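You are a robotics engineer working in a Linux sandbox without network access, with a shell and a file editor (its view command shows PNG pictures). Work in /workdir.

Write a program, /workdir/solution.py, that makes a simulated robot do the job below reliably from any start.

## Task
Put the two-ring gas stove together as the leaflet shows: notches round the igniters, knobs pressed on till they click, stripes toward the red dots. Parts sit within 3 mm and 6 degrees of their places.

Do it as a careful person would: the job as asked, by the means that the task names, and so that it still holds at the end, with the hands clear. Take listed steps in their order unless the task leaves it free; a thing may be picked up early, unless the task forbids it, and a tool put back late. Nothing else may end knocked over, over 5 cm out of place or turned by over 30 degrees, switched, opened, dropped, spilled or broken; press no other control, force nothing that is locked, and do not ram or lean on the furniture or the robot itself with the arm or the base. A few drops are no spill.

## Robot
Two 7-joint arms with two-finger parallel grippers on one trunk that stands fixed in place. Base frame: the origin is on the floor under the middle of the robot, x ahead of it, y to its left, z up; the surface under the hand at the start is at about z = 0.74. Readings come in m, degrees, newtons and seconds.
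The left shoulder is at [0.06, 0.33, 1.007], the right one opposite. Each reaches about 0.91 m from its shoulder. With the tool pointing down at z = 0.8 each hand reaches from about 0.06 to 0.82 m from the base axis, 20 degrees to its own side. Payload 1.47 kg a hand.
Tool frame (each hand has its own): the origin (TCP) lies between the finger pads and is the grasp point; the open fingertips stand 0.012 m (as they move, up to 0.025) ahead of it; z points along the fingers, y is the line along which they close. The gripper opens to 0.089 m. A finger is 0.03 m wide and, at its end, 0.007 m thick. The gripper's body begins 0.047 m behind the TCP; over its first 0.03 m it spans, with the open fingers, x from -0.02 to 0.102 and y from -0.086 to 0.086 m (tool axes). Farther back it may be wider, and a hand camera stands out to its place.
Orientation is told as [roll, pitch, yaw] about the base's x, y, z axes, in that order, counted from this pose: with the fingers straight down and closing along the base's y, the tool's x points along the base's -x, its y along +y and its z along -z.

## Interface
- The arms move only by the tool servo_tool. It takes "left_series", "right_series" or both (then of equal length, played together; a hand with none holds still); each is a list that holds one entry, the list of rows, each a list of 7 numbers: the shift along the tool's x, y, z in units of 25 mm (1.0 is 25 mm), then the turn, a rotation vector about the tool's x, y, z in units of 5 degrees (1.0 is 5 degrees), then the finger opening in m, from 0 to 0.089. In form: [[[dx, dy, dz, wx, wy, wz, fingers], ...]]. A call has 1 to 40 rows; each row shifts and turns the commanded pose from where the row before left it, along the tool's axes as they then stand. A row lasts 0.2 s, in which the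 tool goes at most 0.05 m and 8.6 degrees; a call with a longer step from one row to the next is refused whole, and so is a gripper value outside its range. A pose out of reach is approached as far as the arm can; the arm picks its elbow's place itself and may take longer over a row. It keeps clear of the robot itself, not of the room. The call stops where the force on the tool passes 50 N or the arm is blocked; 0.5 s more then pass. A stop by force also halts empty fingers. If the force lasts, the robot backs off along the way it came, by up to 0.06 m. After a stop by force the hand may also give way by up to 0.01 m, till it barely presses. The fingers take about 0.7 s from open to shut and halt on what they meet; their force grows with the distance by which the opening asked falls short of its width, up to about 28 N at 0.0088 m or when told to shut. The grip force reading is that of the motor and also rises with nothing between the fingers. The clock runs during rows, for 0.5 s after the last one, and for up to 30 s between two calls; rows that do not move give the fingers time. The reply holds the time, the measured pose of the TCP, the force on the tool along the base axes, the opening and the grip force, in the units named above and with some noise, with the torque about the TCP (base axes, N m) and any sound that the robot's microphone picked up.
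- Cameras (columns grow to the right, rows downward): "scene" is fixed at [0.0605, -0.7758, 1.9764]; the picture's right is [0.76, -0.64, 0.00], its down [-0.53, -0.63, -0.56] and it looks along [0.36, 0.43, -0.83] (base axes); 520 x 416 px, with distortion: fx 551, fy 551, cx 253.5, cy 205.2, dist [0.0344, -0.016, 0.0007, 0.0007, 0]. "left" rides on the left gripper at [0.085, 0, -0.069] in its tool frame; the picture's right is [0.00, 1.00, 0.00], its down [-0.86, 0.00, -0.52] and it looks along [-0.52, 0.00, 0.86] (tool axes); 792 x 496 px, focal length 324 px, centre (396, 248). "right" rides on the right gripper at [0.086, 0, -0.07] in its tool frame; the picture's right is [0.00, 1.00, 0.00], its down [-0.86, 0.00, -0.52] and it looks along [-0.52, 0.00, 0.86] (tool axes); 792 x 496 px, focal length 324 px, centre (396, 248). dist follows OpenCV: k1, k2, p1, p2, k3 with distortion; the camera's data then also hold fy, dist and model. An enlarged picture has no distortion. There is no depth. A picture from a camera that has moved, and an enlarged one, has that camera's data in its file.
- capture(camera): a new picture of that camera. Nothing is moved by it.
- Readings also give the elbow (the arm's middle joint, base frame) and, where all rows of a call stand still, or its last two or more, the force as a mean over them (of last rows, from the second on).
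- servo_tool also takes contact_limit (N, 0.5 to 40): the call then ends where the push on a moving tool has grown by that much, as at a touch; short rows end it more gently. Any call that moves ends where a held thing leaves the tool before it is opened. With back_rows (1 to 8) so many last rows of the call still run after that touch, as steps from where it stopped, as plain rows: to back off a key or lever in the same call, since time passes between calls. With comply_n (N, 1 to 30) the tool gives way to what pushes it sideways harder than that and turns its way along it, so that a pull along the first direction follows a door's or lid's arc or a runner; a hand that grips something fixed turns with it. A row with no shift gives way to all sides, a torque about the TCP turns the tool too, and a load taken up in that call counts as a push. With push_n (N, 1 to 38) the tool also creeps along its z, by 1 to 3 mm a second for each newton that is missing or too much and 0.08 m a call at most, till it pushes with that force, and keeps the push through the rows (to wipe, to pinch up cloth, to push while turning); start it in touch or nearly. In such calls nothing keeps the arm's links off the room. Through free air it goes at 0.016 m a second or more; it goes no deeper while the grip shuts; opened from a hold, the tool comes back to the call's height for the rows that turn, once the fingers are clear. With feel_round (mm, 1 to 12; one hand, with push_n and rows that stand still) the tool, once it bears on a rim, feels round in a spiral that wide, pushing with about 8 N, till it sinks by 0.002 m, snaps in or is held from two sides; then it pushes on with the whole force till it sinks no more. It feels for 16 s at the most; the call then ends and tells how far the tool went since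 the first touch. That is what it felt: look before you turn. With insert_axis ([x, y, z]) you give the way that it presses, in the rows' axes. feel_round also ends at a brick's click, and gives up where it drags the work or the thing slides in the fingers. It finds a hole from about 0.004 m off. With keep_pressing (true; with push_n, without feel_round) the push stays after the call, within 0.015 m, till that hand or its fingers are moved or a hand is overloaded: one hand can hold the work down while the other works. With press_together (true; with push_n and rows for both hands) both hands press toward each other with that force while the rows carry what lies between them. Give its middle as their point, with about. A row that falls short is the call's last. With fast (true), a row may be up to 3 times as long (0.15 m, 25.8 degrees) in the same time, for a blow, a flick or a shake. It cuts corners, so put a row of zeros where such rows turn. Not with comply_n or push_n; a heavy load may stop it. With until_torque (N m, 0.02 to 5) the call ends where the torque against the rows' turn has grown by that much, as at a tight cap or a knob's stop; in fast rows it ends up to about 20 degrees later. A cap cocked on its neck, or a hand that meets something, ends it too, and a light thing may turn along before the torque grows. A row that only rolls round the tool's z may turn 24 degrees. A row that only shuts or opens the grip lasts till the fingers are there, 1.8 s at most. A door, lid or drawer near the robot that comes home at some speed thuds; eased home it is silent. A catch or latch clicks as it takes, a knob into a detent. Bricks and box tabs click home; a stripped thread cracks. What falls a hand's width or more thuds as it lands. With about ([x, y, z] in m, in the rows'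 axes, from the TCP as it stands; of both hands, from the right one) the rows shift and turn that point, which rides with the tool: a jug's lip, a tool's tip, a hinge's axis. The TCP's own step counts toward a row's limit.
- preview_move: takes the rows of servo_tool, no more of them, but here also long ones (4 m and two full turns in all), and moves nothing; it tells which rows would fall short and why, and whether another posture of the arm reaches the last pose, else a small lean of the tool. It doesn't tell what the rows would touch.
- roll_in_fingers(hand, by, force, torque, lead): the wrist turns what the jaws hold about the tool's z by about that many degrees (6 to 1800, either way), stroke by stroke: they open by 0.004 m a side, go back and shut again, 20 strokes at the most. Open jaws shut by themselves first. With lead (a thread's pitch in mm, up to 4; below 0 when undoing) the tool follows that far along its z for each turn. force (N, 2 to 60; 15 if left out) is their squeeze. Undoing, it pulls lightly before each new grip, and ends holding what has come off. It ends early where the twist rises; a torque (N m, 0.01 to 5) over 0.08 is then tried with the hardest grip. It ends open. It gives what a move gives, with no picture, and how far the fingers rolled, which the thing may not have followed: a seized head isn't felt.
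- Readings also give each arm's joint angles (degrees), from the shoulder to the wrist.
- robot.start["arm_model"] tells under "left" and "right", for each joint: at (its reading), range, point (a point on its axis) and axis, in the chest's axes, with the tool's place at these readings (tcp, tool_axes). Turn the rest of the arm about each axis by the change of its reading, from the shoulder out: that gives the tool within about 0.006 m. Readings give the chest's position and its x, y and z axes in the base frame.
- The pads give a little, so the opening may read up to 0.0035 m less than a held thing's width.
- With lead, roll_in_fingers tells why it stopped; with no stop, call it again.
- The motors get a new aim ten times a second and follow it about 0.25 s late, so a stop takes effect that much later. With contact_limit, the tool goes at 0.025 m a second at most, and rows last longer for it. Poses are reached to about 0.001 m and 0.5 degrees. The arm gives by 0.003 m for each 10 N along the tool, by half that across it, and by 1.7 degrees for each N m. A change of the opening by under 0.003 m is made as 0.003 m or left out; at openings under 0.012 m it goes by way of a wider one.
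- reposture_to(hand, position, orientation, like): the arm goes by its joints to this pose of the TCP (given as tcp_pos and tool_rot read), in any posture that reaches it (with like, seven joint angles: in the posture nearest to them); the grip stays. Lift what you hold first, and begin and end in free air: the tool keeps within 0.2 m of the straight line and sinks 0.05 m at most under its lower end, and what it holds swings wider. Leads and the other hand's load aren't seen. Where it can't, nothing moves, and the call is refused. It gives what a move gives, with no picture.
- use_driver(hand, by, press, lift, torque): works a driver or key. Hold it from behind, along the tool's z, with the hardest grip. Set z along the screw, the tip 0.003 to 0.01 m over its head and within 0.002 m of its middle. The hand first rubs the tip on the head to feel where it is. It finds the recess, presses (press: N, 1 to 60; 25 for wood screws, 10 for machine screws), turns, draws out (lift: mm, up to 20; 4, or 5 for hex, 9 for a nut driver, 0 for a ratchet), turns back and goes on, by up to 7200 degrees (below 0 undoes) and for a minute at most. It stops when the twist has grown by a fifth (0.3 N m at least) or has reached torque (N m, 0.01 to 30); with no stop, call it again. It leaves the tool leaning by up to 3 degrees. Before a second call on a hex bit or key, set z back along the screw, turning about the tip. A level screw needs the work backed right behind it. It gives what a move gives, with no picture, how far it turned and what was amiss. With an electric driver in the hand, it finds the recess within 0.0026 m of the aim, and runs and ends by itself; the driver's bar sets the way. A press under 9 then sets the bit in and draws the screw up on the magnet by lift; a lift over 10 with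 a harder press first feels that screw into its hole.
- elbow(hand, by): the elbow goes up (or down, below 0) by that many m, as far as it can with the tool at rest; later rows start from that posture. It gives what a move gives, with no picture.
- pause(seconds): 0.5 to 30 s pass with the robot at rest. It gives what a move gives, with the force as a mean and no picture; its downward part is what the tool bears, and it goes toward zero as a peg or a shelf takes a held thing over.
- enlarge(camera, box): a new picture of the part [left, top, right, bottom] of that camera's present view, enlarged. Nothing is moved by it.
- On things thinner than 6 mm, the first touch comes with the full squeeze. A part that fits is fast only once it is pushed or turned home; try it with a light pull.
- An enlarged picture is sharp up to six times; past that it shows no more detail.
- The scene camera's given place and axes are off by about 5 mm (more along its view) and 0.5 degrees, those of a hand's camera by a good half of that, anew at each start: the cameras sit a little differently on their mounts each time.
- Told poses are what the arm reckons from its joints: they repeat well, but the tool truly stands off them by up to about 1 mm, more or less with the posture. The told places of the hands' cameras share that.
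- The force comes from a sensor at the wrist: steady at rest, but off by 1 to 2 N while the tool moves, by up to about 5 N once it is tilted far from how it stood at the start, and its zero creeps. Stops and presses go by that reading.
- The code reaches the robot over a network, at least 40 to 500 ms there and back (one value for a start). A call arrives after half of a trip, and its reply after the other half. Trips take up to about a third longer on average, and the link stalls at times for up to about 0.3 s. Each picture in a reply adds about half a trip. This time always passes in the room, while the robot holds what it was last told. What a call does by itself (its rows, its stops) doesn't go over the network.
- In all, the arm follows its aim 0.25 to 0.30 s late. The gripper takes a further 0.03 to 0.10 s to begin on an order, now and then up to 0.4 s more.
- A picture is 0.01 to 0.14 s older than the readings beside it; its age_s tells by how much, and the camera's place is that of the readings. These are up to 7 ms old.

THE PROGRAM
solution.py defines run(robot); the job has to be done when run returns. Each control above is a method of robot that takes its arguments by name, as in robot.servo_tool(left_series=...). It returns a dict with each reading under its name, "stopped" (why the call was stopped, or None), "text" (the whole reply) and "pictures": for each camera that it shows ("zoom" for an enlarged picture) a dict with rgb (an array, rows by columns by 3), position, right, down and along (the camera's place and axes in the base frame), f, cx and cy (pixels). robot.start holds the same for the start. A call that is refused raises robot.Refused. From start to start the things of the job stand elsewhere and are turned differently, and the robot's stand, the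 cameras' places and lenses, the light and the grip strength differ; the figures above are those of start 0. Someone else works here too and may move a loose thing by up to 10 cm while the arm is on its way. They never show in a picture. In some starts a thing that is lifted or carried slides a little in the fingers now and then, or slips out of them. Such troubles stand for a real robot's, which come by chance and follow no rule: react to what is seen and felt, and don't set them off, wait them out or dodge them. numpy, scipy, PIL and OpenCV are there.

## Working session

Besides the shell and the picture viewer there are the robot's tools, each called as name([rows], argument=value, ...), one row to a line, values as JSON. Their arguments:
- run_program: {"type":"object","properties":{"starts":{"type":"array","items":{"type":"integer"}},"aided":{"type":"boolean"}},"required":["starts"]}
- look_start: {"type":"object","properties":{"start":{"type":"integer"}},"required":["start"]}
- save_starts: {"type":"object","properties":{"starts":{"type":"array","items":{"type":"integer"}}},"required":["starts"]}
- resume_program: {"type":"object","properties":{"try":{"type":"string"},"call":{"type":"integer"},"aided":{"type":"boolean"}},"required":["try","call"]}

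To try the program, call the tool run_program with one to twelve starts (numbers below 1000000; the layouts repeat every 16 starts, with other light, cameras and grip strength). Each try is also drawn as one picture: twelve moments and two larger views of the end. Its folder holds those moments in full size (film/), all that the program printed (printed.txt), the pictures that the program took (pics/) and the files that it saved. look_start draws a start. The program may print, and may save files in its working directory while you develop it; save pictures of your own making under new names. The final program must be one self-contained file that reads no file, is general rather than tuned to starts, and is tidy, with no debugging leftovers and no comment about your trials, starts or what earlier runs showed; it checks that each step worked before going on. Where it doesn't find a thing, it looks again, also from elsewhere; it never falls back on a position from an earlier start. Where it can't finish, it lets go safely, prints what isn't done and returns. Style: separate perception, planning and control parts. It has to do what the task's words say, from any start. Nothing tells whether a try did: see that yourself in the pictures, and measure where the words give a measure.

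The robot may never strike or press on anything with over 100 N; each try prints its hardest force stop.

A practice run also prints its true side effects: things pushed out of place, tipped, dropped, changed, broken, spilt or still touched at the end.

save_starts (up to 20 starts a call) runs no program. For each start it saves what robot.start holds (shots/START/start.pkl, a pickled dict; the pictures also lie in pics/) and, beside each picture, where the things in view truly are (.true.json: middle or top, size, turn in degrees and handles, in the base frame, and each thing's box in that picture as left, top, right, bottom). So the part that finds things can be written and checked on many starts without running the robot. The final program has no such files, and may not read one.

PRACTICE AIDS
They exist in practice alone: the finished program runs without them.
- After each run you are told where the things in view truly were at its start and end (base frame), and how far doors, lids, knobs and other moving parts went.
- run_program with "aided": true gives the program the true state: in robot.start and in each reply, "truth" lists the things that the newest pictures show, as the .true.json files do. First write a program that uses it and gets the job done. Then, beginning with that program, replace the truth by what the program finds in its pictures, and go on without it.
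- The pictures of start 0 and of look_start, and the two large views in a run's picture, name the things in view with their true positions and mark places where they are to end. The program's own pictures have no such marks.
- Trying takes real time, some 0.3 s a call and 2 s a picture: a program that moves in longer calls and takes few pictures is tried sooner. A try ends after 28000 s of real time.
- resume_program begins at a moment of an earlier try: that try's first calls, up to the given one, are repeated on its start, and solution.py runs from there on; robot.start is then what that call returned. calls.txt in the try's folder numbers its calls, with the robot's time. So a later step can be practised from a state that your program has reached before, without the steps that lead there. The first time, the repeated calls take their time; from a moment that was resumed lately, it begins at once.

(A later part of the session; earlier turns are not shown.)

```bash
cd /workdir; cat src/d_planning.py
```

```text
# ======================================================================================
# Planning
# ======================================================================================

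class ArmBuild:
    """An arm's kinematics. Its plain posture has the third joint at zero, that is, the elbow up."""

    FREE_JOINTS = [0, 1, 3, 4, 5, 6]

    def __init__(self, start, side):
        model = start["arm_model"][side]
        chest = frame(start["chest position"], np.array(start["chest axes"]).T)
        self.points, self.axes = carried(chest, model["point"]), np.array(model["axis"]) @ chest[:3, :3].T
        self.axes /= np.linalg.norm(self.axes, axis=1, keepdims=True)
        self.tool = chest @ frame(model["tcp"], Rotation.from_matrix(np.array(model["tool_axes"]).T).as_matrix())
        self.readings, self.ranges = np.array(model["at"]), np.array(model["range"])
        self.outward = 1 if side == "left" else -1
        self.shoulder = self.points[1]
        self.stretch = math.dist(self.points[3], self.shoulder) + math.dist(self.points[5], self.points[3]) - 8 * MM
        wrist = carried(inverse(self.tool), self.points[5])
        self.hand_length, self.wrist_offset = -wrist[2], math.hypot(*wrist[:2])

    def _to_wrist(self, pose):
        return pose[:3, 3] - self.hand_length * pose[:3, 2] - self.shoulder

    def reserve(self, pose):
        """How much farther the arm could stretch at this tool pose."""
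        wrist = self._to_wrist(pose)
        along = wrist @ pose[:3, 2]
        across = math.sqrt(max(wrist @ wrist - along ** 2, 0)) - self.wrist_offset
        return self.stretch - math.hypot(along, across)

    def spin(self, pose):
        """The tool's yaw against the arm's direction: 180 with the camera on the far side, where the
        last joint is mid-range; 0 and 360 lie beyond that joint's ends."""
        return (yaw_of(pose @ FINGERS_DOWN) - bearing(self._to_wrist(pose))) % 360

    def bearing_of(self, point):
        return bearing(np.asarray(point) - self.shoulder)

    def forward(self, joints):
        """The tool's pose, and each joint's point and axis, at these joint angles."""
        turns = Rotation.from_rotvec(self.axes * (joints - self.readings)[:, None], degrees=True).as_matrix()
        motion, points, axes = np.eye(4), [], []
        for point, axis, rotation in zip(self.points, self.axes, turns):
            points.append(carried(motion, point))
            axes.append(motion[:3, :3] @ axis)
            motion = motion @ frame(point - rotation @ point, rotation)
        return motion @ self.tool, np.array(points), np.array(axes)

    def joints_for(self, pose):
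        """The joint angles of the plain posture for a tool pose; None where it has none."""
        if self.reserve(pose) < 5 * MM:
            return None
        first = bearing(self._to_wrist(pose)) * np.sign(self.axes[0, 2])
        last = (180 - self.spin(pose)) * np.sign(self.axes[6] @ self.tool[:3, 2])
        joints = np.array([first, 10, 0, 100, 0, 60, last], float)
        for _ in range(30):
            tool, points, axes = self.forward(joints)
            miss = np.r_[pose[:3, 3] - tool[:3, 3], Rotation.from_matrix(pose[:3, :3] @ tool[:3, :3].T).as_rotvec()]
            if np.abs(miss).max() < 1e-4:
                joints[6] = wrapped(joints[6])
                room = np.minimum(joints - self.ranges[:, 0], self.ranges[:, 1] - joints)
                return joints if room.min() > 8 and joints[5] > 12 and abs(joints[4]) < 80 else None
            jacobian = np.c_[np.cross(axes, tool[:3, 3] - points), axes][self.FREE_JOINTS].T
            step = np.degrees(np.linalg.solve(jacobian.T @ jacobian + 1e-6 * np.eye(6), jacobian.T @ miss))
            joints[self.FREE_JOINTS] += step * min(1, 25 / np.abs(step).max())
        return None


def between(start, goal, step, step_turn):
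    """Poses on the straight way to the goal."""
    way, rotation = goal[:3, 3] - start[:3, 3], rotation_between(start, goal)
    count = max(1, math.ceil(max(np.linalg.norm(way) / step, np.linalg.norm(rotation) / step_turn)))
    return [frame(start[:3, 3] + way * t, start[:3, :3] @ Rotation.from_rotvec(rotation * t, degrees=True).as_matrix())
            for t in np.arange(1, count + 1) / count]


def gap(body, obstacles, enough=0.03):
    """The least distance from a body to the obstacles, up to what is enough."""
    probes, middle, least = carried(body.pose, body.shape.probes), carried(body.pose, body.shape.middle), enough
    for other in obstacles:
        if other.distance(middle) < body.shape.radius + least:
            least = min(least, other.distance(probes).min())
            if len(other.shape.points):
                least = min(least, body.distance(carried(other.pose, other.shape.points)).min())
    return least


def room(tool, width, obstacles, load=None):
    """The gap round the hand at a tool pose, and round the load (a body in the tool's frame) that it holds."""
    moving = [Body(hand_shape(round(width, 3)), tool)] + ([Body(load.shape, tool @ load.pose)] if load else [])
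    return min(gap(body, obstacles) for body in moving)


# ---- ways through the air

TRAVEL_HEIGHTS, TRAVEL_ROOM, ELBOW_RADIUS = (0.87, 0.91, 0.96), 0.015, 0.15


def home_pose(build):
    return tool_pose((0.33, 0.36 * build.outward, 1.06), 180, 15)


def aloft(build, pose, height):
    """A pose at that height over this one, drawn in as far as the arm needs."""
    inward = (build.shoulder - pose[:3, 3]) * (1, 1, 0) / math.dist(build.shoulder[:2], pose[:2, 3])
    options = (moved(raised(pose, max(0, height - pose[2, 3])), inward * by) for by in (0, 0.03, 0.06, 0.1))
    return next((option for option in options if build.joints_for(option) is not None), pose)


def route(build, joints, start, goal, width, obstacles, load):
    """The poses through which an arm that moves by its joints gets to the goal without touching anything."""
    if build.joints_for(goal) is None:
        raise Setback("a pose is out of reach")
    walls = [body for body in obstacles if body.shape is WALL]

    def is_clear(first, last):
        if last is None:
            return False
        steps = [build.forward(angles) for angles in np.linspace(first, last, 6 + int(np.abs(last - first).max() / 6))]
        rooms = [room(tool, width, obstacles, load) for tool, _, _ in steps]
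        elbows = [wall.distance(points[3]) - ELBOW_RADIUS for _, points, _ in steps for wall in walls]
        return (min(rooms) > min(TRAVEL_ROOM, rooms[0] - 2 * MM, rooms[-1] - 2 * MM)
                and min(elbows, default=0) >= min([0, *elbows[:len(walls)]]))

    def ways():
        """Direct first, then ever higher; a load is kept as low as can be."""
        yield [goal]
        for height in TRAVEL_HEIGHTS if load else TRAVEL_HEIGHTS[-1:]:
            up, over = aloft(build, start, height), aloft(build, goal, height)
            yield from ([over, goal], [up, goal], [up, over, goal])
        yield [up, tool_pose((0.45, (start[1, 3] + goal[1, 3]) / 2, 1.03), 180, 10), over, goal]

    for poses in ways():
        postures = [np.array(joints)] + [build.joints_for(pose) for pose in poses]
        if all(is_clear(first, last) for first, last in zip(postures, postures[1:])):
            return poses
    raise Setback("there is no clear way for the arm")


# ---- where to look from

def looking_at(point, mount, yaw, pitch, distance, above=12.0):
    """Tool pose whose camera sees the point that many degrees above its axis, clear of the fingers."""
    camera = tool_pose((0, 0, 0), yaw, pitch) @ mount @ turn("x", above)
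    return tool_pose(point - carried(camera, (0, 0, distance)), yaw, pitch)


def survey_poses(build, mount, round_number):
    """High poses from which a camera sees its half of the table; each round, from slightly other places."""
    shift = (0.04 * (round_number % 2), -0.05 * (round_number % 3), 0)
    aims = [(0.45, 0.4, 29), (0.78, 0.4, 38), (0.76, 0.12, 38), (0.47, 0.12, 27)]
    poses = [looking_at(np.add((x, y, ROUGH_TABLE_HEIGHT), shift) * (1, build.outward, 1), mount, 180, pitch, 0.43)
             for x, y, pitch in aims]
    return [pose for pose in poses if build.joints_for(pose) is not None]


def calibration_poses(build, lens, stove, obstacles, count=6):
    """Tool poses, turned as differently as the arm allows, from which both red dots are seen."""
    def is_good(pose):
        view = View(lens.picture, pose @ lens.pose, [Body(Shape(boxes=finger_boxes(OPEN)), pose)])
        return (build.joints_for(pose) is not None and view.sees(carried(stove, DOTS), 0.012).all()
                and room(pose, OPEN, obstacles) > 0.025)

    options = list(filter(is_good, (looking_at(stove[:3, 3], lens.pose, build.bearing_of(stove[:3, 3]) + spin, pitch, 0.24)
                                    for spin in range(100, 261, 20) for pitch in range(-12, 37, 8))))
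    chosen = options[:1]
    while 0 < len(chosen) < count:
        chosen.append(max(options, key=lambda pose: min(np.linalg.norm(rotation_between(pose, c)) for c in chosen)))
    return sorted(chosen, key=build.spin)


def poses_round(build, mount, point, obstacles, count=3):
    """Tool poses from which the camera looks down on a point from sides as different as the arm allows."""
    poses = (looking_at(point, mount, build.bearing_of(point) + spin, pitch, 0.26)
             for spin in range(100, 261, 40) for pitch in range(-2, 59, 12))
    options = [pose for pose in poses if build.joints_for(pose) is not None and room(pose, OPEN, obstacles) > 0.025]
    spreads = {chosen: min(apart(options[a] @ mount, options[b] @ mount) for a, b in itertools.combinations(chosen, 2))
               for chosen in itertools.combinations(range(len(options)), count)}
    return [options[index] for index in max(spreads, key=spreads.get, default=())]


def look_pose(build, mount, point, width, obstacles, variant=0):
    """A pose for a close look down on a point; each variant turns the camera another way."""
    spins = np.roll([180, 140, 220, 100, 260], -variant)
    for distance, spin, pitch in itertools.product((0.25, 0.31), spins, (20, 10, 30, 0, 40)):
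        pose = looking_at(point, mount, build.bearing_of(point) + spin, pitch, distance)
        if build.joints_for(pose) is not None and room(pose, width, obstacles) > 0.02:
            return pose
    return None


# ---- grips

@dataclass(frozen=True, eq=False)
class Grip:
    """The tool's pose in a part's frame, the width of what the jaws close on, and their opening before."""
    tool: np.ndarray
    width: float
    opening: float
    cost: float


def grips_at(spots, width, opening, heights, pitches, slide=0.0, cost=0.0):
    """Grips at spots (x, y, the tool's yaw), with the fingers' lowest corner at each height; all in mm.
    A pitched finger takes a round wall up to slide off its middle, toward its low corner."""
    grips = []
    for (x, y, yaw), height, pitch in itertools.product(spots, heights, pitches):
        off_middle = min(slide, 0.45 * abs(pitch))
        touch = np.array([x, y, height + (15 - off_middle) * math.sin(math.radians(abs(pitch)))]) * MM
        tool = tool_pose(touch, yaw, pitch) @ frame((np.sign(pitch) * off_middle * MM, 0, -finger_tip(width * MM)))
        grips.append(Grip(tool, width * MM, opening * MM, cost + abs(pitch) / 12 + abs(height - heights[0]) / 2))
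    return grips


@lru_cache
def grips_for(kind):
    """A dish is taken by its rim, a support by a prong, a knob by its bar, and all else round the outside."""
    def round_about(radius, step, yaws):
        return [(radius * math.cos(math.radians(angle)), radius * math.sin(math.radians(angle)), angle + yaw)
                for angle in range(0, 360, step) for yaw in yaws]

    def up_to(limit):
        return range(-limit, limit + 1, 8)

    if kind is DISH:
        return grips_at(round_about(55.9, 15, (90, -90)), 4.2, 20, [4.5], up_to(16))
    if kind is SUPPORT:
        return grips_at(round_about(48, 90, (0, 180)), 4, 24, [31], up_to(32))
    width, all_round = 2 * kind.shape.tubes[0, 1] / MM, round_about(0, 10, (0,))
    if kind is KNOB:
        return (grips_at(round_about(0, 180, (0,)), 11, 24, [14.5, 17], up_to(24))
                + grips_at(all_round, width, width + 12, [4, 6], up_to(24), 10, cost=5))
    heights = [1.8, 3] if kind in LIDS.values() else [2.8, 5]
    return (grips_at(all_round, width, width + 14, heights, up_to(40), 12)
            + grips_at(all_round, width, width + 7, heights[:1], up_to(16), 12, cost=2))


# ---- picking and placing

STAND_OFF, RELEASE = 0.07, 0.012


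def backed_off(tool, by=STAND_OFF):
    return tool @ frame((0, 0, -by))


def strain(build, tool):
    """How awkward a tool pose is for the arm; infinite out of reach."""
    reserve = build.reserve(tool)
    if reserve < 10 * MM:
        return math.inf
    return tilt_of(tool @ FINGERS_DOWN) / 20 + ((build.spin(tool) - 180) / 110) ** 2 + max(0, 0.035 - reserve) / 0.012


def crowding(build, tool, widths, obstacles):
    """What it costs to have things close to the hand as it works at a pose; infinite if it can't."""
    if any(build.joints_for(pose) is None for pose in (tool, backed_off(tool), raised(tool, STAND_OFF))):
        return math.inf
    least, least_above = (min(room(pose, width, obstacles) for width in widths) for pose in (tool, raised(tool, 4 * MM)))
    return max(0, 5.5 - least_above / MM) + 3 * max(0, 1.5 - least / MM) if least > 0 else math.inf


def cheapest(options, further_cost):
    """The option (cost, thing) with about the least sum of its cost and its further cost, as (sum, thing).
    The longer the search lasts, the less it asks for."""
    best = (math.inf, None)
    for count, (cost, thing) in enumerate(sorted(options, key=lambda option: option[0])):
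        if cost + 0.02 * count >= best[0]:
            break
        best = min(best, (cost + further_cost(thing), thing), key=lambda option: option[0])
    return best


def alike(kind, pose):
    """The poses in which a part looks the same as in this one."""
    return [pose @ turn("z", yaw) for yaw in range(0, 360, kind.period or 15)]


def hover_pose(build, tool, width, load, obstacles):
    """A pose above and beside the placing pose from which the camera sees past the load, with a clear
    way across; None if there is none."""
    camera_side = tool[:3, 0] * (1, 1, 0) / np.linalg.norm(tool[:2, 0])
    aside = -camera_side * (load.shape.tubes[:, 1].max() + 0.02)
    for height in (0.025, 0.035, 0.045, 0.06, 0.075):
        way = [moved(raised(tool, height), aside * share) for share in (1, 0.66, 0.33, 0)]
        if build.joints_for(way[0]) is not None and min(room(pose, width, obstacles, load) for pose in way) > 7 * MM:
            return way[0]
    return None


def plan_placing(build, load, width, places, obstacles):
    """The best of the places for a load (a body in the tool's frame), as (cost, place)."""
    def further_cost(place):
        tool = place @ inverse(load.pose)
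        cost = crowding(build, tool, (width, width + RELEASE), obstacles)
        return cost if cost < math.inf and hover_pose(build, tool, width, load, obstacles) is not None else math.inf

    return cheapest([(strain(build, place @ inverse(load.pose)), place) for place in places], further_cost)


def plan_grip(build, part, places, obstacles, shunned):
    """The best grip with which an arm can take a part and bring it to one of the places, as (cost, grip).
    Tool poses like the shunned ones cost more."""
    def first_cost(grip):
        tool = part.pose @ grip.tool
        repeats = sum(is_near(tool, pose, 0.025, 25) for pose in shunned)
        return grip.cost + strain(build, tool) + least_placing[grip] + repeats ** 2

    def further_cost(grip):
        cost = crowding(build, part.pose @ grip.tool, (grip.width, grip.opening), obstacles)
        if cost < math.inf:
            load = Body(part.kind.shape, inverse(grip.tool))
            cost += plan_placing(build, load, grip.width, places, obstacles)[0] - least_placing[grip]
        return cost

    grips = [grip for grip in grips_for(part.kind) if strain(build, part.pose @ grip.tool) < math.inf]
    least_placing = {grip: min(strain(build, place @ grip.tool) for place in places) for grip in grips}
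    return cheapest([(first_cost(grip), grip) for grip in grips], further_cost)


def free_places(scene, part):
    """The part turned every way on a level spot with room for it, near the middle of what both arms reach."""
    radius = part.kind.shape.tubes[:, 1].max()
    spots = scene.spots(scene.fixtures())[::4, ::4].reshape(-1, 3)
    rim = circle(radius + 0.01, 8)
    flat = (scene.ground(spots[:, None] + rim) == spots[:, 2:]).all(1) & (spots[:, 0] > scene.table_map.front + radius)
    standing = [body for body in scene.bodies(part) if len(body.shape.tubes) or body.shape in (LEAFLET, WALL)]
    space = np.min([body.distance(spots + (0, 0, 5 * MM)) for body in standing], 0) - radius
    merit = np.minimum(space, 0.04) - 0.1 * np.linalg.norm(spots[:, :2] - (0.55, 0), axis=1)
    return [level(spots[np.where(flat, merit, -np.inf).argmax()], yaw) for yaw in range(0, 360, 30)]
```

```bash
cd /workdir; cat src/e_control.py src/f_job.py
```

```text
# ======================================================================================
# Control
# ======================================================================================

class Arm:
    """One arm with its gripper and camera. Its load is the part that it holds, as a body in the tool's frame."""

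    ROW_SHIFT, ROW_TURN, ROW_TIME, ROWS_A_CALL = 0.025, 5.0, 0.2, 40
    TOUCH = 4.5

    def __init__(self, robot, side):
        self.robot, self.side = robot, side
        self.build = ArmBuild(robot.start, side)
        self.opening, self.load, self.held_width, self.heard_click = OPEN, None, 0.0, False
        self._read(robot.start)
        picture = robot.start["pictures"][side]
        axes = Rotation.from_matrix(np.column_stack([picture[name] for name in ("right", "down", "along")]))
        self.lens = View(picture, inverse(self.pose) @ frame(picture["position"], axes.as_matrix()))

    def _read(self, reply):
        side = self.side
        self.pose = frame(reply[f"{side}_tcp_pos"]) @ turn("xyz", reply[f"{side}_tool_rot"]) @ FINGERS_DOWN
        self.width, self.joints = reply[f"{side}_grip_width"], reply[f"{side}_joint angles"]
        self.stopped, self.at_rest = reply["stopped"], False
        self.heard_click |= any(sound in reply["text"] for sound in ("snap", "click"))

    def _call(self, control, **arguments):
        try:
            return getattr(self.robot, control)(**arguments)
        except self.robot.Refused as refusal:
            raise Setback(f"the robot refused: {refusal}") from refusal

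    @property
    def mount(self):
        return self.lens.pose

    @property
    def holds(self):
        return self.load is not None and self.width > self.held_width / 2

    @property
    def held(self):
        """The load, in the base frame."""
        return Body(self.load.shape, self.pose @ self.load.pose)

    # ---- pictures

    def _come_to_rest(self):
        """The arm creeps on for a moment after a move, and a picture comes without readings of its own."""
        if not self.at_rest:
            self._read(self._call("pause", seconds=0.5))
            self.at_rest = True
            self._check_load()

    def _view(self, picture):
        return View(picture, self.pose @ self.mount, [Body(Shape(boxes=finger_boxes(self.width)), self.pose)])

    def capture(self):
        self._come_to_rest()
        return self._view(self._call("capture", camera=self.side)["pictures"][self.side])

    def enlarge(self, body, margin=0.009):
        """A picture that the body fills, with a margin round it."""
        self._come_to_rest()
        pixels, depth = self.lens.project(carried(inverse(self.pose) @ body.pose, body.shape.points))
        size, low, high = self.lens.size, pixels.min(0), pixels.max(0)
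        half = size / 2 * np.clip(((high - low + 2 * margin * self.lens.f / depth.min()) / size).max(), 1 / 6, 1)
        middle = np.clip((low + high) / 2, half, size - half)
        box = [int(round(value)) for value in (*(middle - half), *(middle + half))]
        return self._view(self._call("enlarge", camera=self.side, box=box)["pictures"]["zoom"])

    # ---- moves

    def _rows(self, goals, speed):
        """Rows for the straight ways from the measured pose through the goals."""
        rows, here = [], self.pose
        for goal in goals:
            for pose in between(here, goal, speed * self.ROW_TIME, 5.0):
                shift, rotation = (inverse(here) @ pose)[:3, 3], rotation_between(here, pose)
                rows.append([*(shift / self.ROW_SHIFT).tolist(), *(rotation / self.ROW_TURN).tolist(), self.opening])
                here = pose
        return rows

    def _still(self, count):
        return [[0, 0, 0, 0, 0, 0, self.opening]] * count

    def _play(self, rows, **options):
        for first in range(0, len(rows), self.ROWS_A_CALL):
            series = {f"{self.side}_series": [rows[first:first + self.ROWS_A_CALL]]}
            self._read(self._call("servo_tool", **series, **options))
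            if self.stopped:
                break
        self._check_load()

    def _check_load(self):
        if self.load is not None and not self.holds:
            raise Setback("it slipped out of the fingers")

    def _check_arrival(self, goal):
        if self.stopped or math.dist(self.pose[:3, 3], goal[:3, 3]) > 6 * MM:
            raise Setback(f"the {self.side} hand didn't get where it was sent ({self.stopped or 'out of reach'})")

    def move(self, *goals, speed=0.1):
        """Go a short way through free air, in straight lines."""
        self._play(self._rows(goals, speed) + self._still(1))
        self._check_arrival(goals[-1])

    def reposture(self, pose):
        """Go through free air by the joints, into the plain posture."""
        orientation = Rotation.from_matrix((pose @ FINGERS_DOWN)[:3, :3]).as_euler("xyz", degrees=True)
        self._read(self._call("reposture_to", hand=self.side, position=pose[:3, 3].tolist(),
                              orientation=orientation.tolist(), like=self.build.joints_for(pose).tolist()))
        self._check_load()
        self._check_arrival(pose)

    def feel_to(self, *goals, speed=0.025, force=TOUCH):
        """Go through the goals till something pushes back with that force. Returns whether something did."""
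        self._play(self._rows(goals, speed), contact_limit=force)
        return bool(self.stopped)

    def trim(self, goal):
        """Take out the sideways miss that friction in the joints has left."""
        for _ in range(3):
            if apart(self.pose, goal) < 0.35 * MM or self.feel_to(goal):
                break

    def push_down(self, by, force=TOUCH, speed=0.008):
        return self.feel_to(raised(self.pose, -by), speed=speed, force=force)

    def height_over(self, place):
        return self.held.pose[2, 3] - place[2, 3]

    def lower(self, place, height, sink):
        """Bring the load over its place at that height of the tool, and lower it till it bears; over the
        last stretch, by which it sinks into the place, slowly."""
        tool = place @ inverse(self.load.pose)
        self.move(raised(self.pose, height - self.pose[2, 3]), raised(tool, height - tool[2, 3]), speed=0.08)
        if not self.feel_to(raised(tool, sink + 2 * MM)):
            self.trim(raised(tool, sink + 2 * MM))
            self.push_down(self.height_over(place) + 4 * MM)

    def press_home(self):
        """Press the load down till it clicks, or else till it withstands a light pull."""
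        for force in (24, 34):
            self.push_down(0.02, force, speed=0.005)
            if self.heard_click or self.feel_to(raised(self.pose, 5 * MM), speed=0.003):
                return
        raise Setback("it doesn't click home")

    def feel_round(self):
        """Press the load lightly down and search in a small spiral till it sinks."""
        self._play(self._still(5), push_n=8, feel_round=3, insert_axis=(-self.pose[2, :3]).tolist())

    def set_opening(self, opening):
        self.opening, self.load = float(min(opening, OPEN)), None
        self._play(self._still(2))

    def grasp(self, load, width):
        """Close the fingers on something of that width."""
        self.set_opening(0)
        if abs(self.width - width) > 1.5 * MM + 0.04 * width:
            raise Setback(f"the fingers closed to {self.width / MM:.1f} mm instead of {width / MM:.1f}")
        self.load, self.held_width, self.heard_click = load, self.width, False

    def let_go(self):
        """Open the fingers a little and draw them back."""
        self.set_opening(max(self.opening, self.width + RELEASE))
        self.move(backed_off(self.pose, 0.015), backed_off(self.pose), speed=0.08)


# ======================================================================================
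# The job
# ======================================================================================

class Job:
    TRIES = 10
    GOOD_MATCH = 0.75

    def __init__(self, robot):
        self.arms = [Arm(robot, side) for side in ("left", "right")]
        self.scene, self.surveys = Scene(), 0
        self.working = self.in_hand = None

    # ---- getting about

    def obstacles(self, arm, *without):
        parked = [Body(hand_shape(OPEN), home_pose(other.build)) for other in self.arms if other is not arm]
        return self.scene.bodies(*without) + parked

    def travel(self, arm, goal, *without):
        """Bring one hand to a pose in free air, while the other waits at home."""
        if self.working not in (None, arm):
            self.park()
        self.working = arm
        for pose in route(arm.build, arm.joints, arm.pose, goal, arm.width, self.obstacles(arm, *without), arm.load):
            arm.reposture(pose)

    def park(self):
        if self.working:
            self.travel(self.working, home_pose(self.working.build))
            self.working = None

    def arms_by_nearness(self, pose):
        return sorted(self.arms, key=lambda arm: math.dist(arm.build.shoulder[:2], pose[:2, 3]))

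    # ---- looking

    def view_from(self, arm, pose):
        self.travel(arm, pose)
        if arm.opening < OPEN:
            arm.set_opening(OPEN)
        return arm.capture()

    def view_table(self):
        """Views of the whole table, by arm; each time from other places."""
        self.surveys += 1
        return {arm: [self.view_from(arm, pose) for pose in survey_poses(arm.build, arm.mount, self.surveys - 1)]
                for arm in self.arms}

    def look_round(self):
        """Find the stove, calibrate both hand cameras on its red dots, and find everything else."""
        views = self.view_table()
        stove = find_stove(sum(views.values(), []))
        if stove is None:
            raise Setback("the stove isn't to be seen")
        self.scene.map_table(stove, sum(views.values(), []))
        stoves, true_views = [], []
        for arm in reversed(self.arms):
            poses = calibration_poses(arm.build, arm.lens, stove, self.obstacles(arm))
            mount, pose, miss = calibrated([self.view_from(arm, pose) for pose in poses] + views[arm], arm.mount, stove)
            if miss > 1.5 * MM:
                raise Setback(f"the {arm.side} camera's views of the red dots don't agree")
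            true_views += [view.placed(view.pose @ inverse(arm.mount) @ mount) for view in views[arm]]
            arm.lens = arm.lens.placed(mount)
            stoves.append(pose)
        if not is_near(*stoves, 6 * MM, 2):
            raise Setback("the two cameras see the stove in different places")
        self.scene.map_table(halfway(*stoves), true_views)
        self.scene.find_loose_parts(true_views)

    def survey(self):
        """Look the whole table over anew."""
        views = sum(self.view_table().values(), [])
        known, seen = self.scene.stove, find_stove(views)
        shifted = seen is not None and np.abs(carried(seen, DOTS) - carried(known, DOTS))[:, :2].max() > 3 * MM
        self.scene.map_table(level((*seen[:2, 3], known[2, 3]), yaw_of(seen)) if shifted else known, views)
        self.scene.find_loose_parts(views)

    def look_down_on(self, pose, variant=0):
        for arm in self.arms_by_nearness(pose):
            tool = look_pose(arm.build, arm.mount, pose[:3, 3], arm.width, self.obstacles(arm), variant)
            if tool is not None:
                self.travel(arm, tool)
                return arm
        raise Setback("no hand can get over it")

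    def examine(self, part):
        """Measure a loose part from above, wherever it is now. Returns the view."""
        if part.lost or part.tries % 4 == 0:
            self.survey()
        for _ in range(2):
            if part.pose is None:
                raise Setback("it isn't to be seen")
            before = part.pose
            arm = self.look_down_on(part.pose, part.tries - 1)
            if part in self.scene.refresh(arm.capture()):
                break
            if apart(before, part.pose) < 0.03:
                view = arm.enlarge(part.body)
                if self.remeasure(part, [view], Doubt(3 * MM, 3 * MM, 10, 180)):
                    return view
                break
        part.lost = True
        raise Setback("it isn't where it was")

    def remeasure(self, part, views, doubt):
        """Update a part's pose from close views, if the newest of them shows it well."""
        others = self.scene.near(part.body, part)
        pose = measured(part.kind, part.pose, views, doubt, others)[0]
        if measured(part.kind, pose, views[-1:], Doubt(MM, MM, 1, 1), others)[1] < self.GOOD_MATCH:
            return False
        part.pose = self.scene.settled(pose)
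        return True

    # ---- picking

    def choose_grip(self, part, shunned):
        """An arm and a grip for bringing the part to its place or, failing that, to a handier spot."""
        for is_final in (True, False):
            places = alike(part.kind, self.scene.place(part)) if is_final else free_places(self.scene, part)
            for arm in self.arms_by_nearness(part.pose):
                cost, grip = plan_grip(arm.build, part, places, self.obstacles(arm, part), shunned)
                if cost < math.inf:
                    return arm, grip, is_final
        raise Setback("no hand can get a grip on it")

    def approach(self, part, view):
        """Bring a hand over the part and measure that again from there. Returns what choose_grip does."""
        views, shunned = [view], list(part.grips_tried)
        for _ in range(3):
            arm, grip, is_final = self.choose_grip(part, shunned)
            planned = part.pose @ grip.tool
            part.grips_tried = shunned + [planned]
            self.travel(arm, backed_off(planned))
            arm.set_opening(grip.opening)
            views.append(arm.enlarge(part.body))
            if not self.remeasure(part, views, Doubt(2 * MM, 3 * MM, 8, 180)):
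                raise Setback("it has been moved")
            tool, widths = part.pose @ grip.tool, (grip.width, grip.opening)
            if is_near(tool, planned, 0.01, 8) and crowding(arm.build, tool, widths, self.obstacles(arm, part)) < math.inf:
                return arm, grip, is_final
        raise Setback("the views of it don't agree")

    def pick(self, arm, part, grip):
        tool = part.pose @ grip.tool
        if not arm.feel_to(backed_off(tool, 0.045), backed_off(tool, 0.012)):
            arm.feel_to(tool, speed=0.015)
        if math.dist(arm.pose[:3, 3], tool[:3, 3]) > 2.5 * MM:
            raise Setback("the fingers met something on the way down")
        too_deep = (inverse(tool) @ arm.pose)[2, 3]
        arm.grasp(Body(part.kind.shape, inverse(grip.tool @ frame((0, 0, too_deep)))), grip.width)
        self.in_hand = part
        arm.move(raised(arm.pose, 0.01), raised(arm.pose, STAND_OFF), speed=0.07)

    # ---- placing

    def measure_load(self, arm, part):
        """See how the part sits in the fingers."""
        view = arm.enlarge(arm.held)
        for doubt in (Doubt(1.5 * MM, 2 * MM, 3, 3), Doubt(4 * MM, 5 * MM, 12, 10), Doubt(7 * MM, 8 * MM, 25, 180)):
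            pose, match = measured(part.kind, arm.held.pose, [view], doubt)
            if match > self.GOOD_MATCH:
                arm.load = Body(part.kind.shape, inverse(arm.pose) @ pose)
                return
        raise Setback("it doesn't show in the fingers as it should")

    def hover(self, arm, part):
        """Hold the part beside its place, and see how it sits in the fingers.
        Returns the place, turned as suits the arm, and a height of the tool at which the way there is clear."""
        places, obstacles = alike(part.kind, self.scene.place(part)), self.obstacles(arm, part)
        for attempt in range(4):
            cost, place = plan_placing(arm.build, arm.load, arm.width, places, obstacles)
            if cost == math.inf:
                break
            pose = hover_pose(arm.build, place @ inverse(arm.load.pose), arm.width, arm.load, obstacles)
            if attempt and is_near(pose, arm.pose, 0.03, 20):
                return place, max(pose[2, 3], arm.pose[2, 3])
            self.travel(arm, pose, part)
            self.measure_load(arm, part)
        raise Setback("it can't be put down as it sits in the fingers")

    def seat(self, arm, part):
        """Bring the held part down into its place. Returns that place as the arm's camera saw it."""
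        allowed = 6 * MM if part.kind is KNOB else 1.8 * MM
        for _ in range(3):
            place, height = self.hover(arm, part)
            place = self.scene.sighted_place(part, place, arm.enlarge, arm.held)
            arm.lower(place, height, part.kind.sink)
            if allowed < arm.height_over(place):
                self.measure_load(arm, part)
            if allowed < arm.height_over(place) < part.kind.sink + 2 * MM:
                arm.feel_round()
            if arm.height_over(place) <= allowed:
                return place
            print(f"The {part} stopped {arm.height_over(place) / MM:.1f} mm above its place.")
            arm.move(raised(arm.pose, height - arm.pose[2, 3]), speed=0.05)
        raise Setback("it won't go down into its place")

    def release(self, arm):
        part, self.in_hand = self.in_hand, None
        part.pose = arm.held.pose
        arm.let_go()

    def set_aside(self, arm, part):
        """Put the held part down where there is room, or else where it came from."""
        places = free_places(self.scene, part)
        place = plan_placing(arm.build, arm.load, arm.width, places, self.obstacles(arm, part))[1]
        place = part.pose if place is None else place
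        self.travel(arm, raised(place @ inverse(arm.load.pose), STAND_OFF), part)
        arm.lower(place, arm.pose[2, 3], 0.01)
        self.release(arm)

    def free_hand(self):
        """Put down what the working hand still holds, and get that hand away from things."""
        arm, part = self.working, self.in_hand
        if part and arm.holds:
            try:
                arm.move(raised(arm.pose, max(0, self.scene.stove[2, 3] + 0.1 - arm.pose[2, 3])), speed=0.05)
                self.set_aside(arm, part)
            except Setback as setback:
                print(f"The {part} couldn't be set aside: {setback}.")
        if self.in_hand and arm.holds:
            arm.push_down(arm.pose[2, 3] - self.scene.table_map.height, speed=0.015)
            self.release(arm)
        elif self.in_hand:
            self.release(arm)
            part.pose = level((*part.pose[:2, 3], self.scene.ground(part.pose[:3, 3])))
        elif arm and room(arm.pose, arm.width, self.scene.bodies()) < TRAVEL_ROOM:
            arm.let_go()

    # ---- the steps

    def fit(self, part):
        """One try at putting a part in its place."""
        self.free_hand()
        arm, grip, is_final = self.approach(part, self.examine(part))
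        self.pick(arm, part, grip)
        if not is_final:
            self.set_aside(arm, part)
            return
        place = self.seat(arm, part)
        if part.kind is KNOB:
            arm.press_home()
        self.release(arm)
        if not self.scene.confirms(arm.enlarge(part.body), part, place, 2.5 * MM):
            raise Setback("it doesn't sit right")
        part.done = True
        print(f"The {part} is in place.")

    def inspect(self):
        """Check that the parts on top, which rest on the others, are still where they were put."""
        for part in sorted(self.scene.parts, key=lambda part: part.burner):
            if part.kind in (LIDS[part.burner], SUPPORT, KNOB):
                views = (self.look_down_on(part.pose, variant).enlarge(part.body) for variant in range(2))
                part.done = any(self.scene.confirms(view, part, part.pose, 3 * MM) for view in views)

    def get_ready(self):
        for arm in reversed(self.arms):
            arm.reposture(home_pose(arm.build))
        for _ in range(4):
            try:
                return self.look_round()
            except Setback as setback:
                print(f"Trouble in looking round: {setback}.")
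        raise Setback("the stove couldn't be located")

    def assemble(self):
        self.get_ready()
        while self.scene.to_do():
            part = self.scene.to_do()[0]
            if part.tries == self.TRIES:
                raise Setback(f"the {part} couldn't be put in place")
            part.tries += 1
            try:
                self.fit(part)
            except Setback as setback:
                print(f"Trouble with the {part}: {setback}.")
            if not self.scene.to_do():
                self.inspect()


def run(robot):
    job = Job(robot)
    for step in (job.assemble, job.free_hand, job.park):
        try:
            step()
        except Setback as setback:
            print(f"Stopped: {setback}.")
    left = ", ".join(map(str, job.scene.to_do()))
    print(f"Not done: {left}." if left else "The stove is together.")
```

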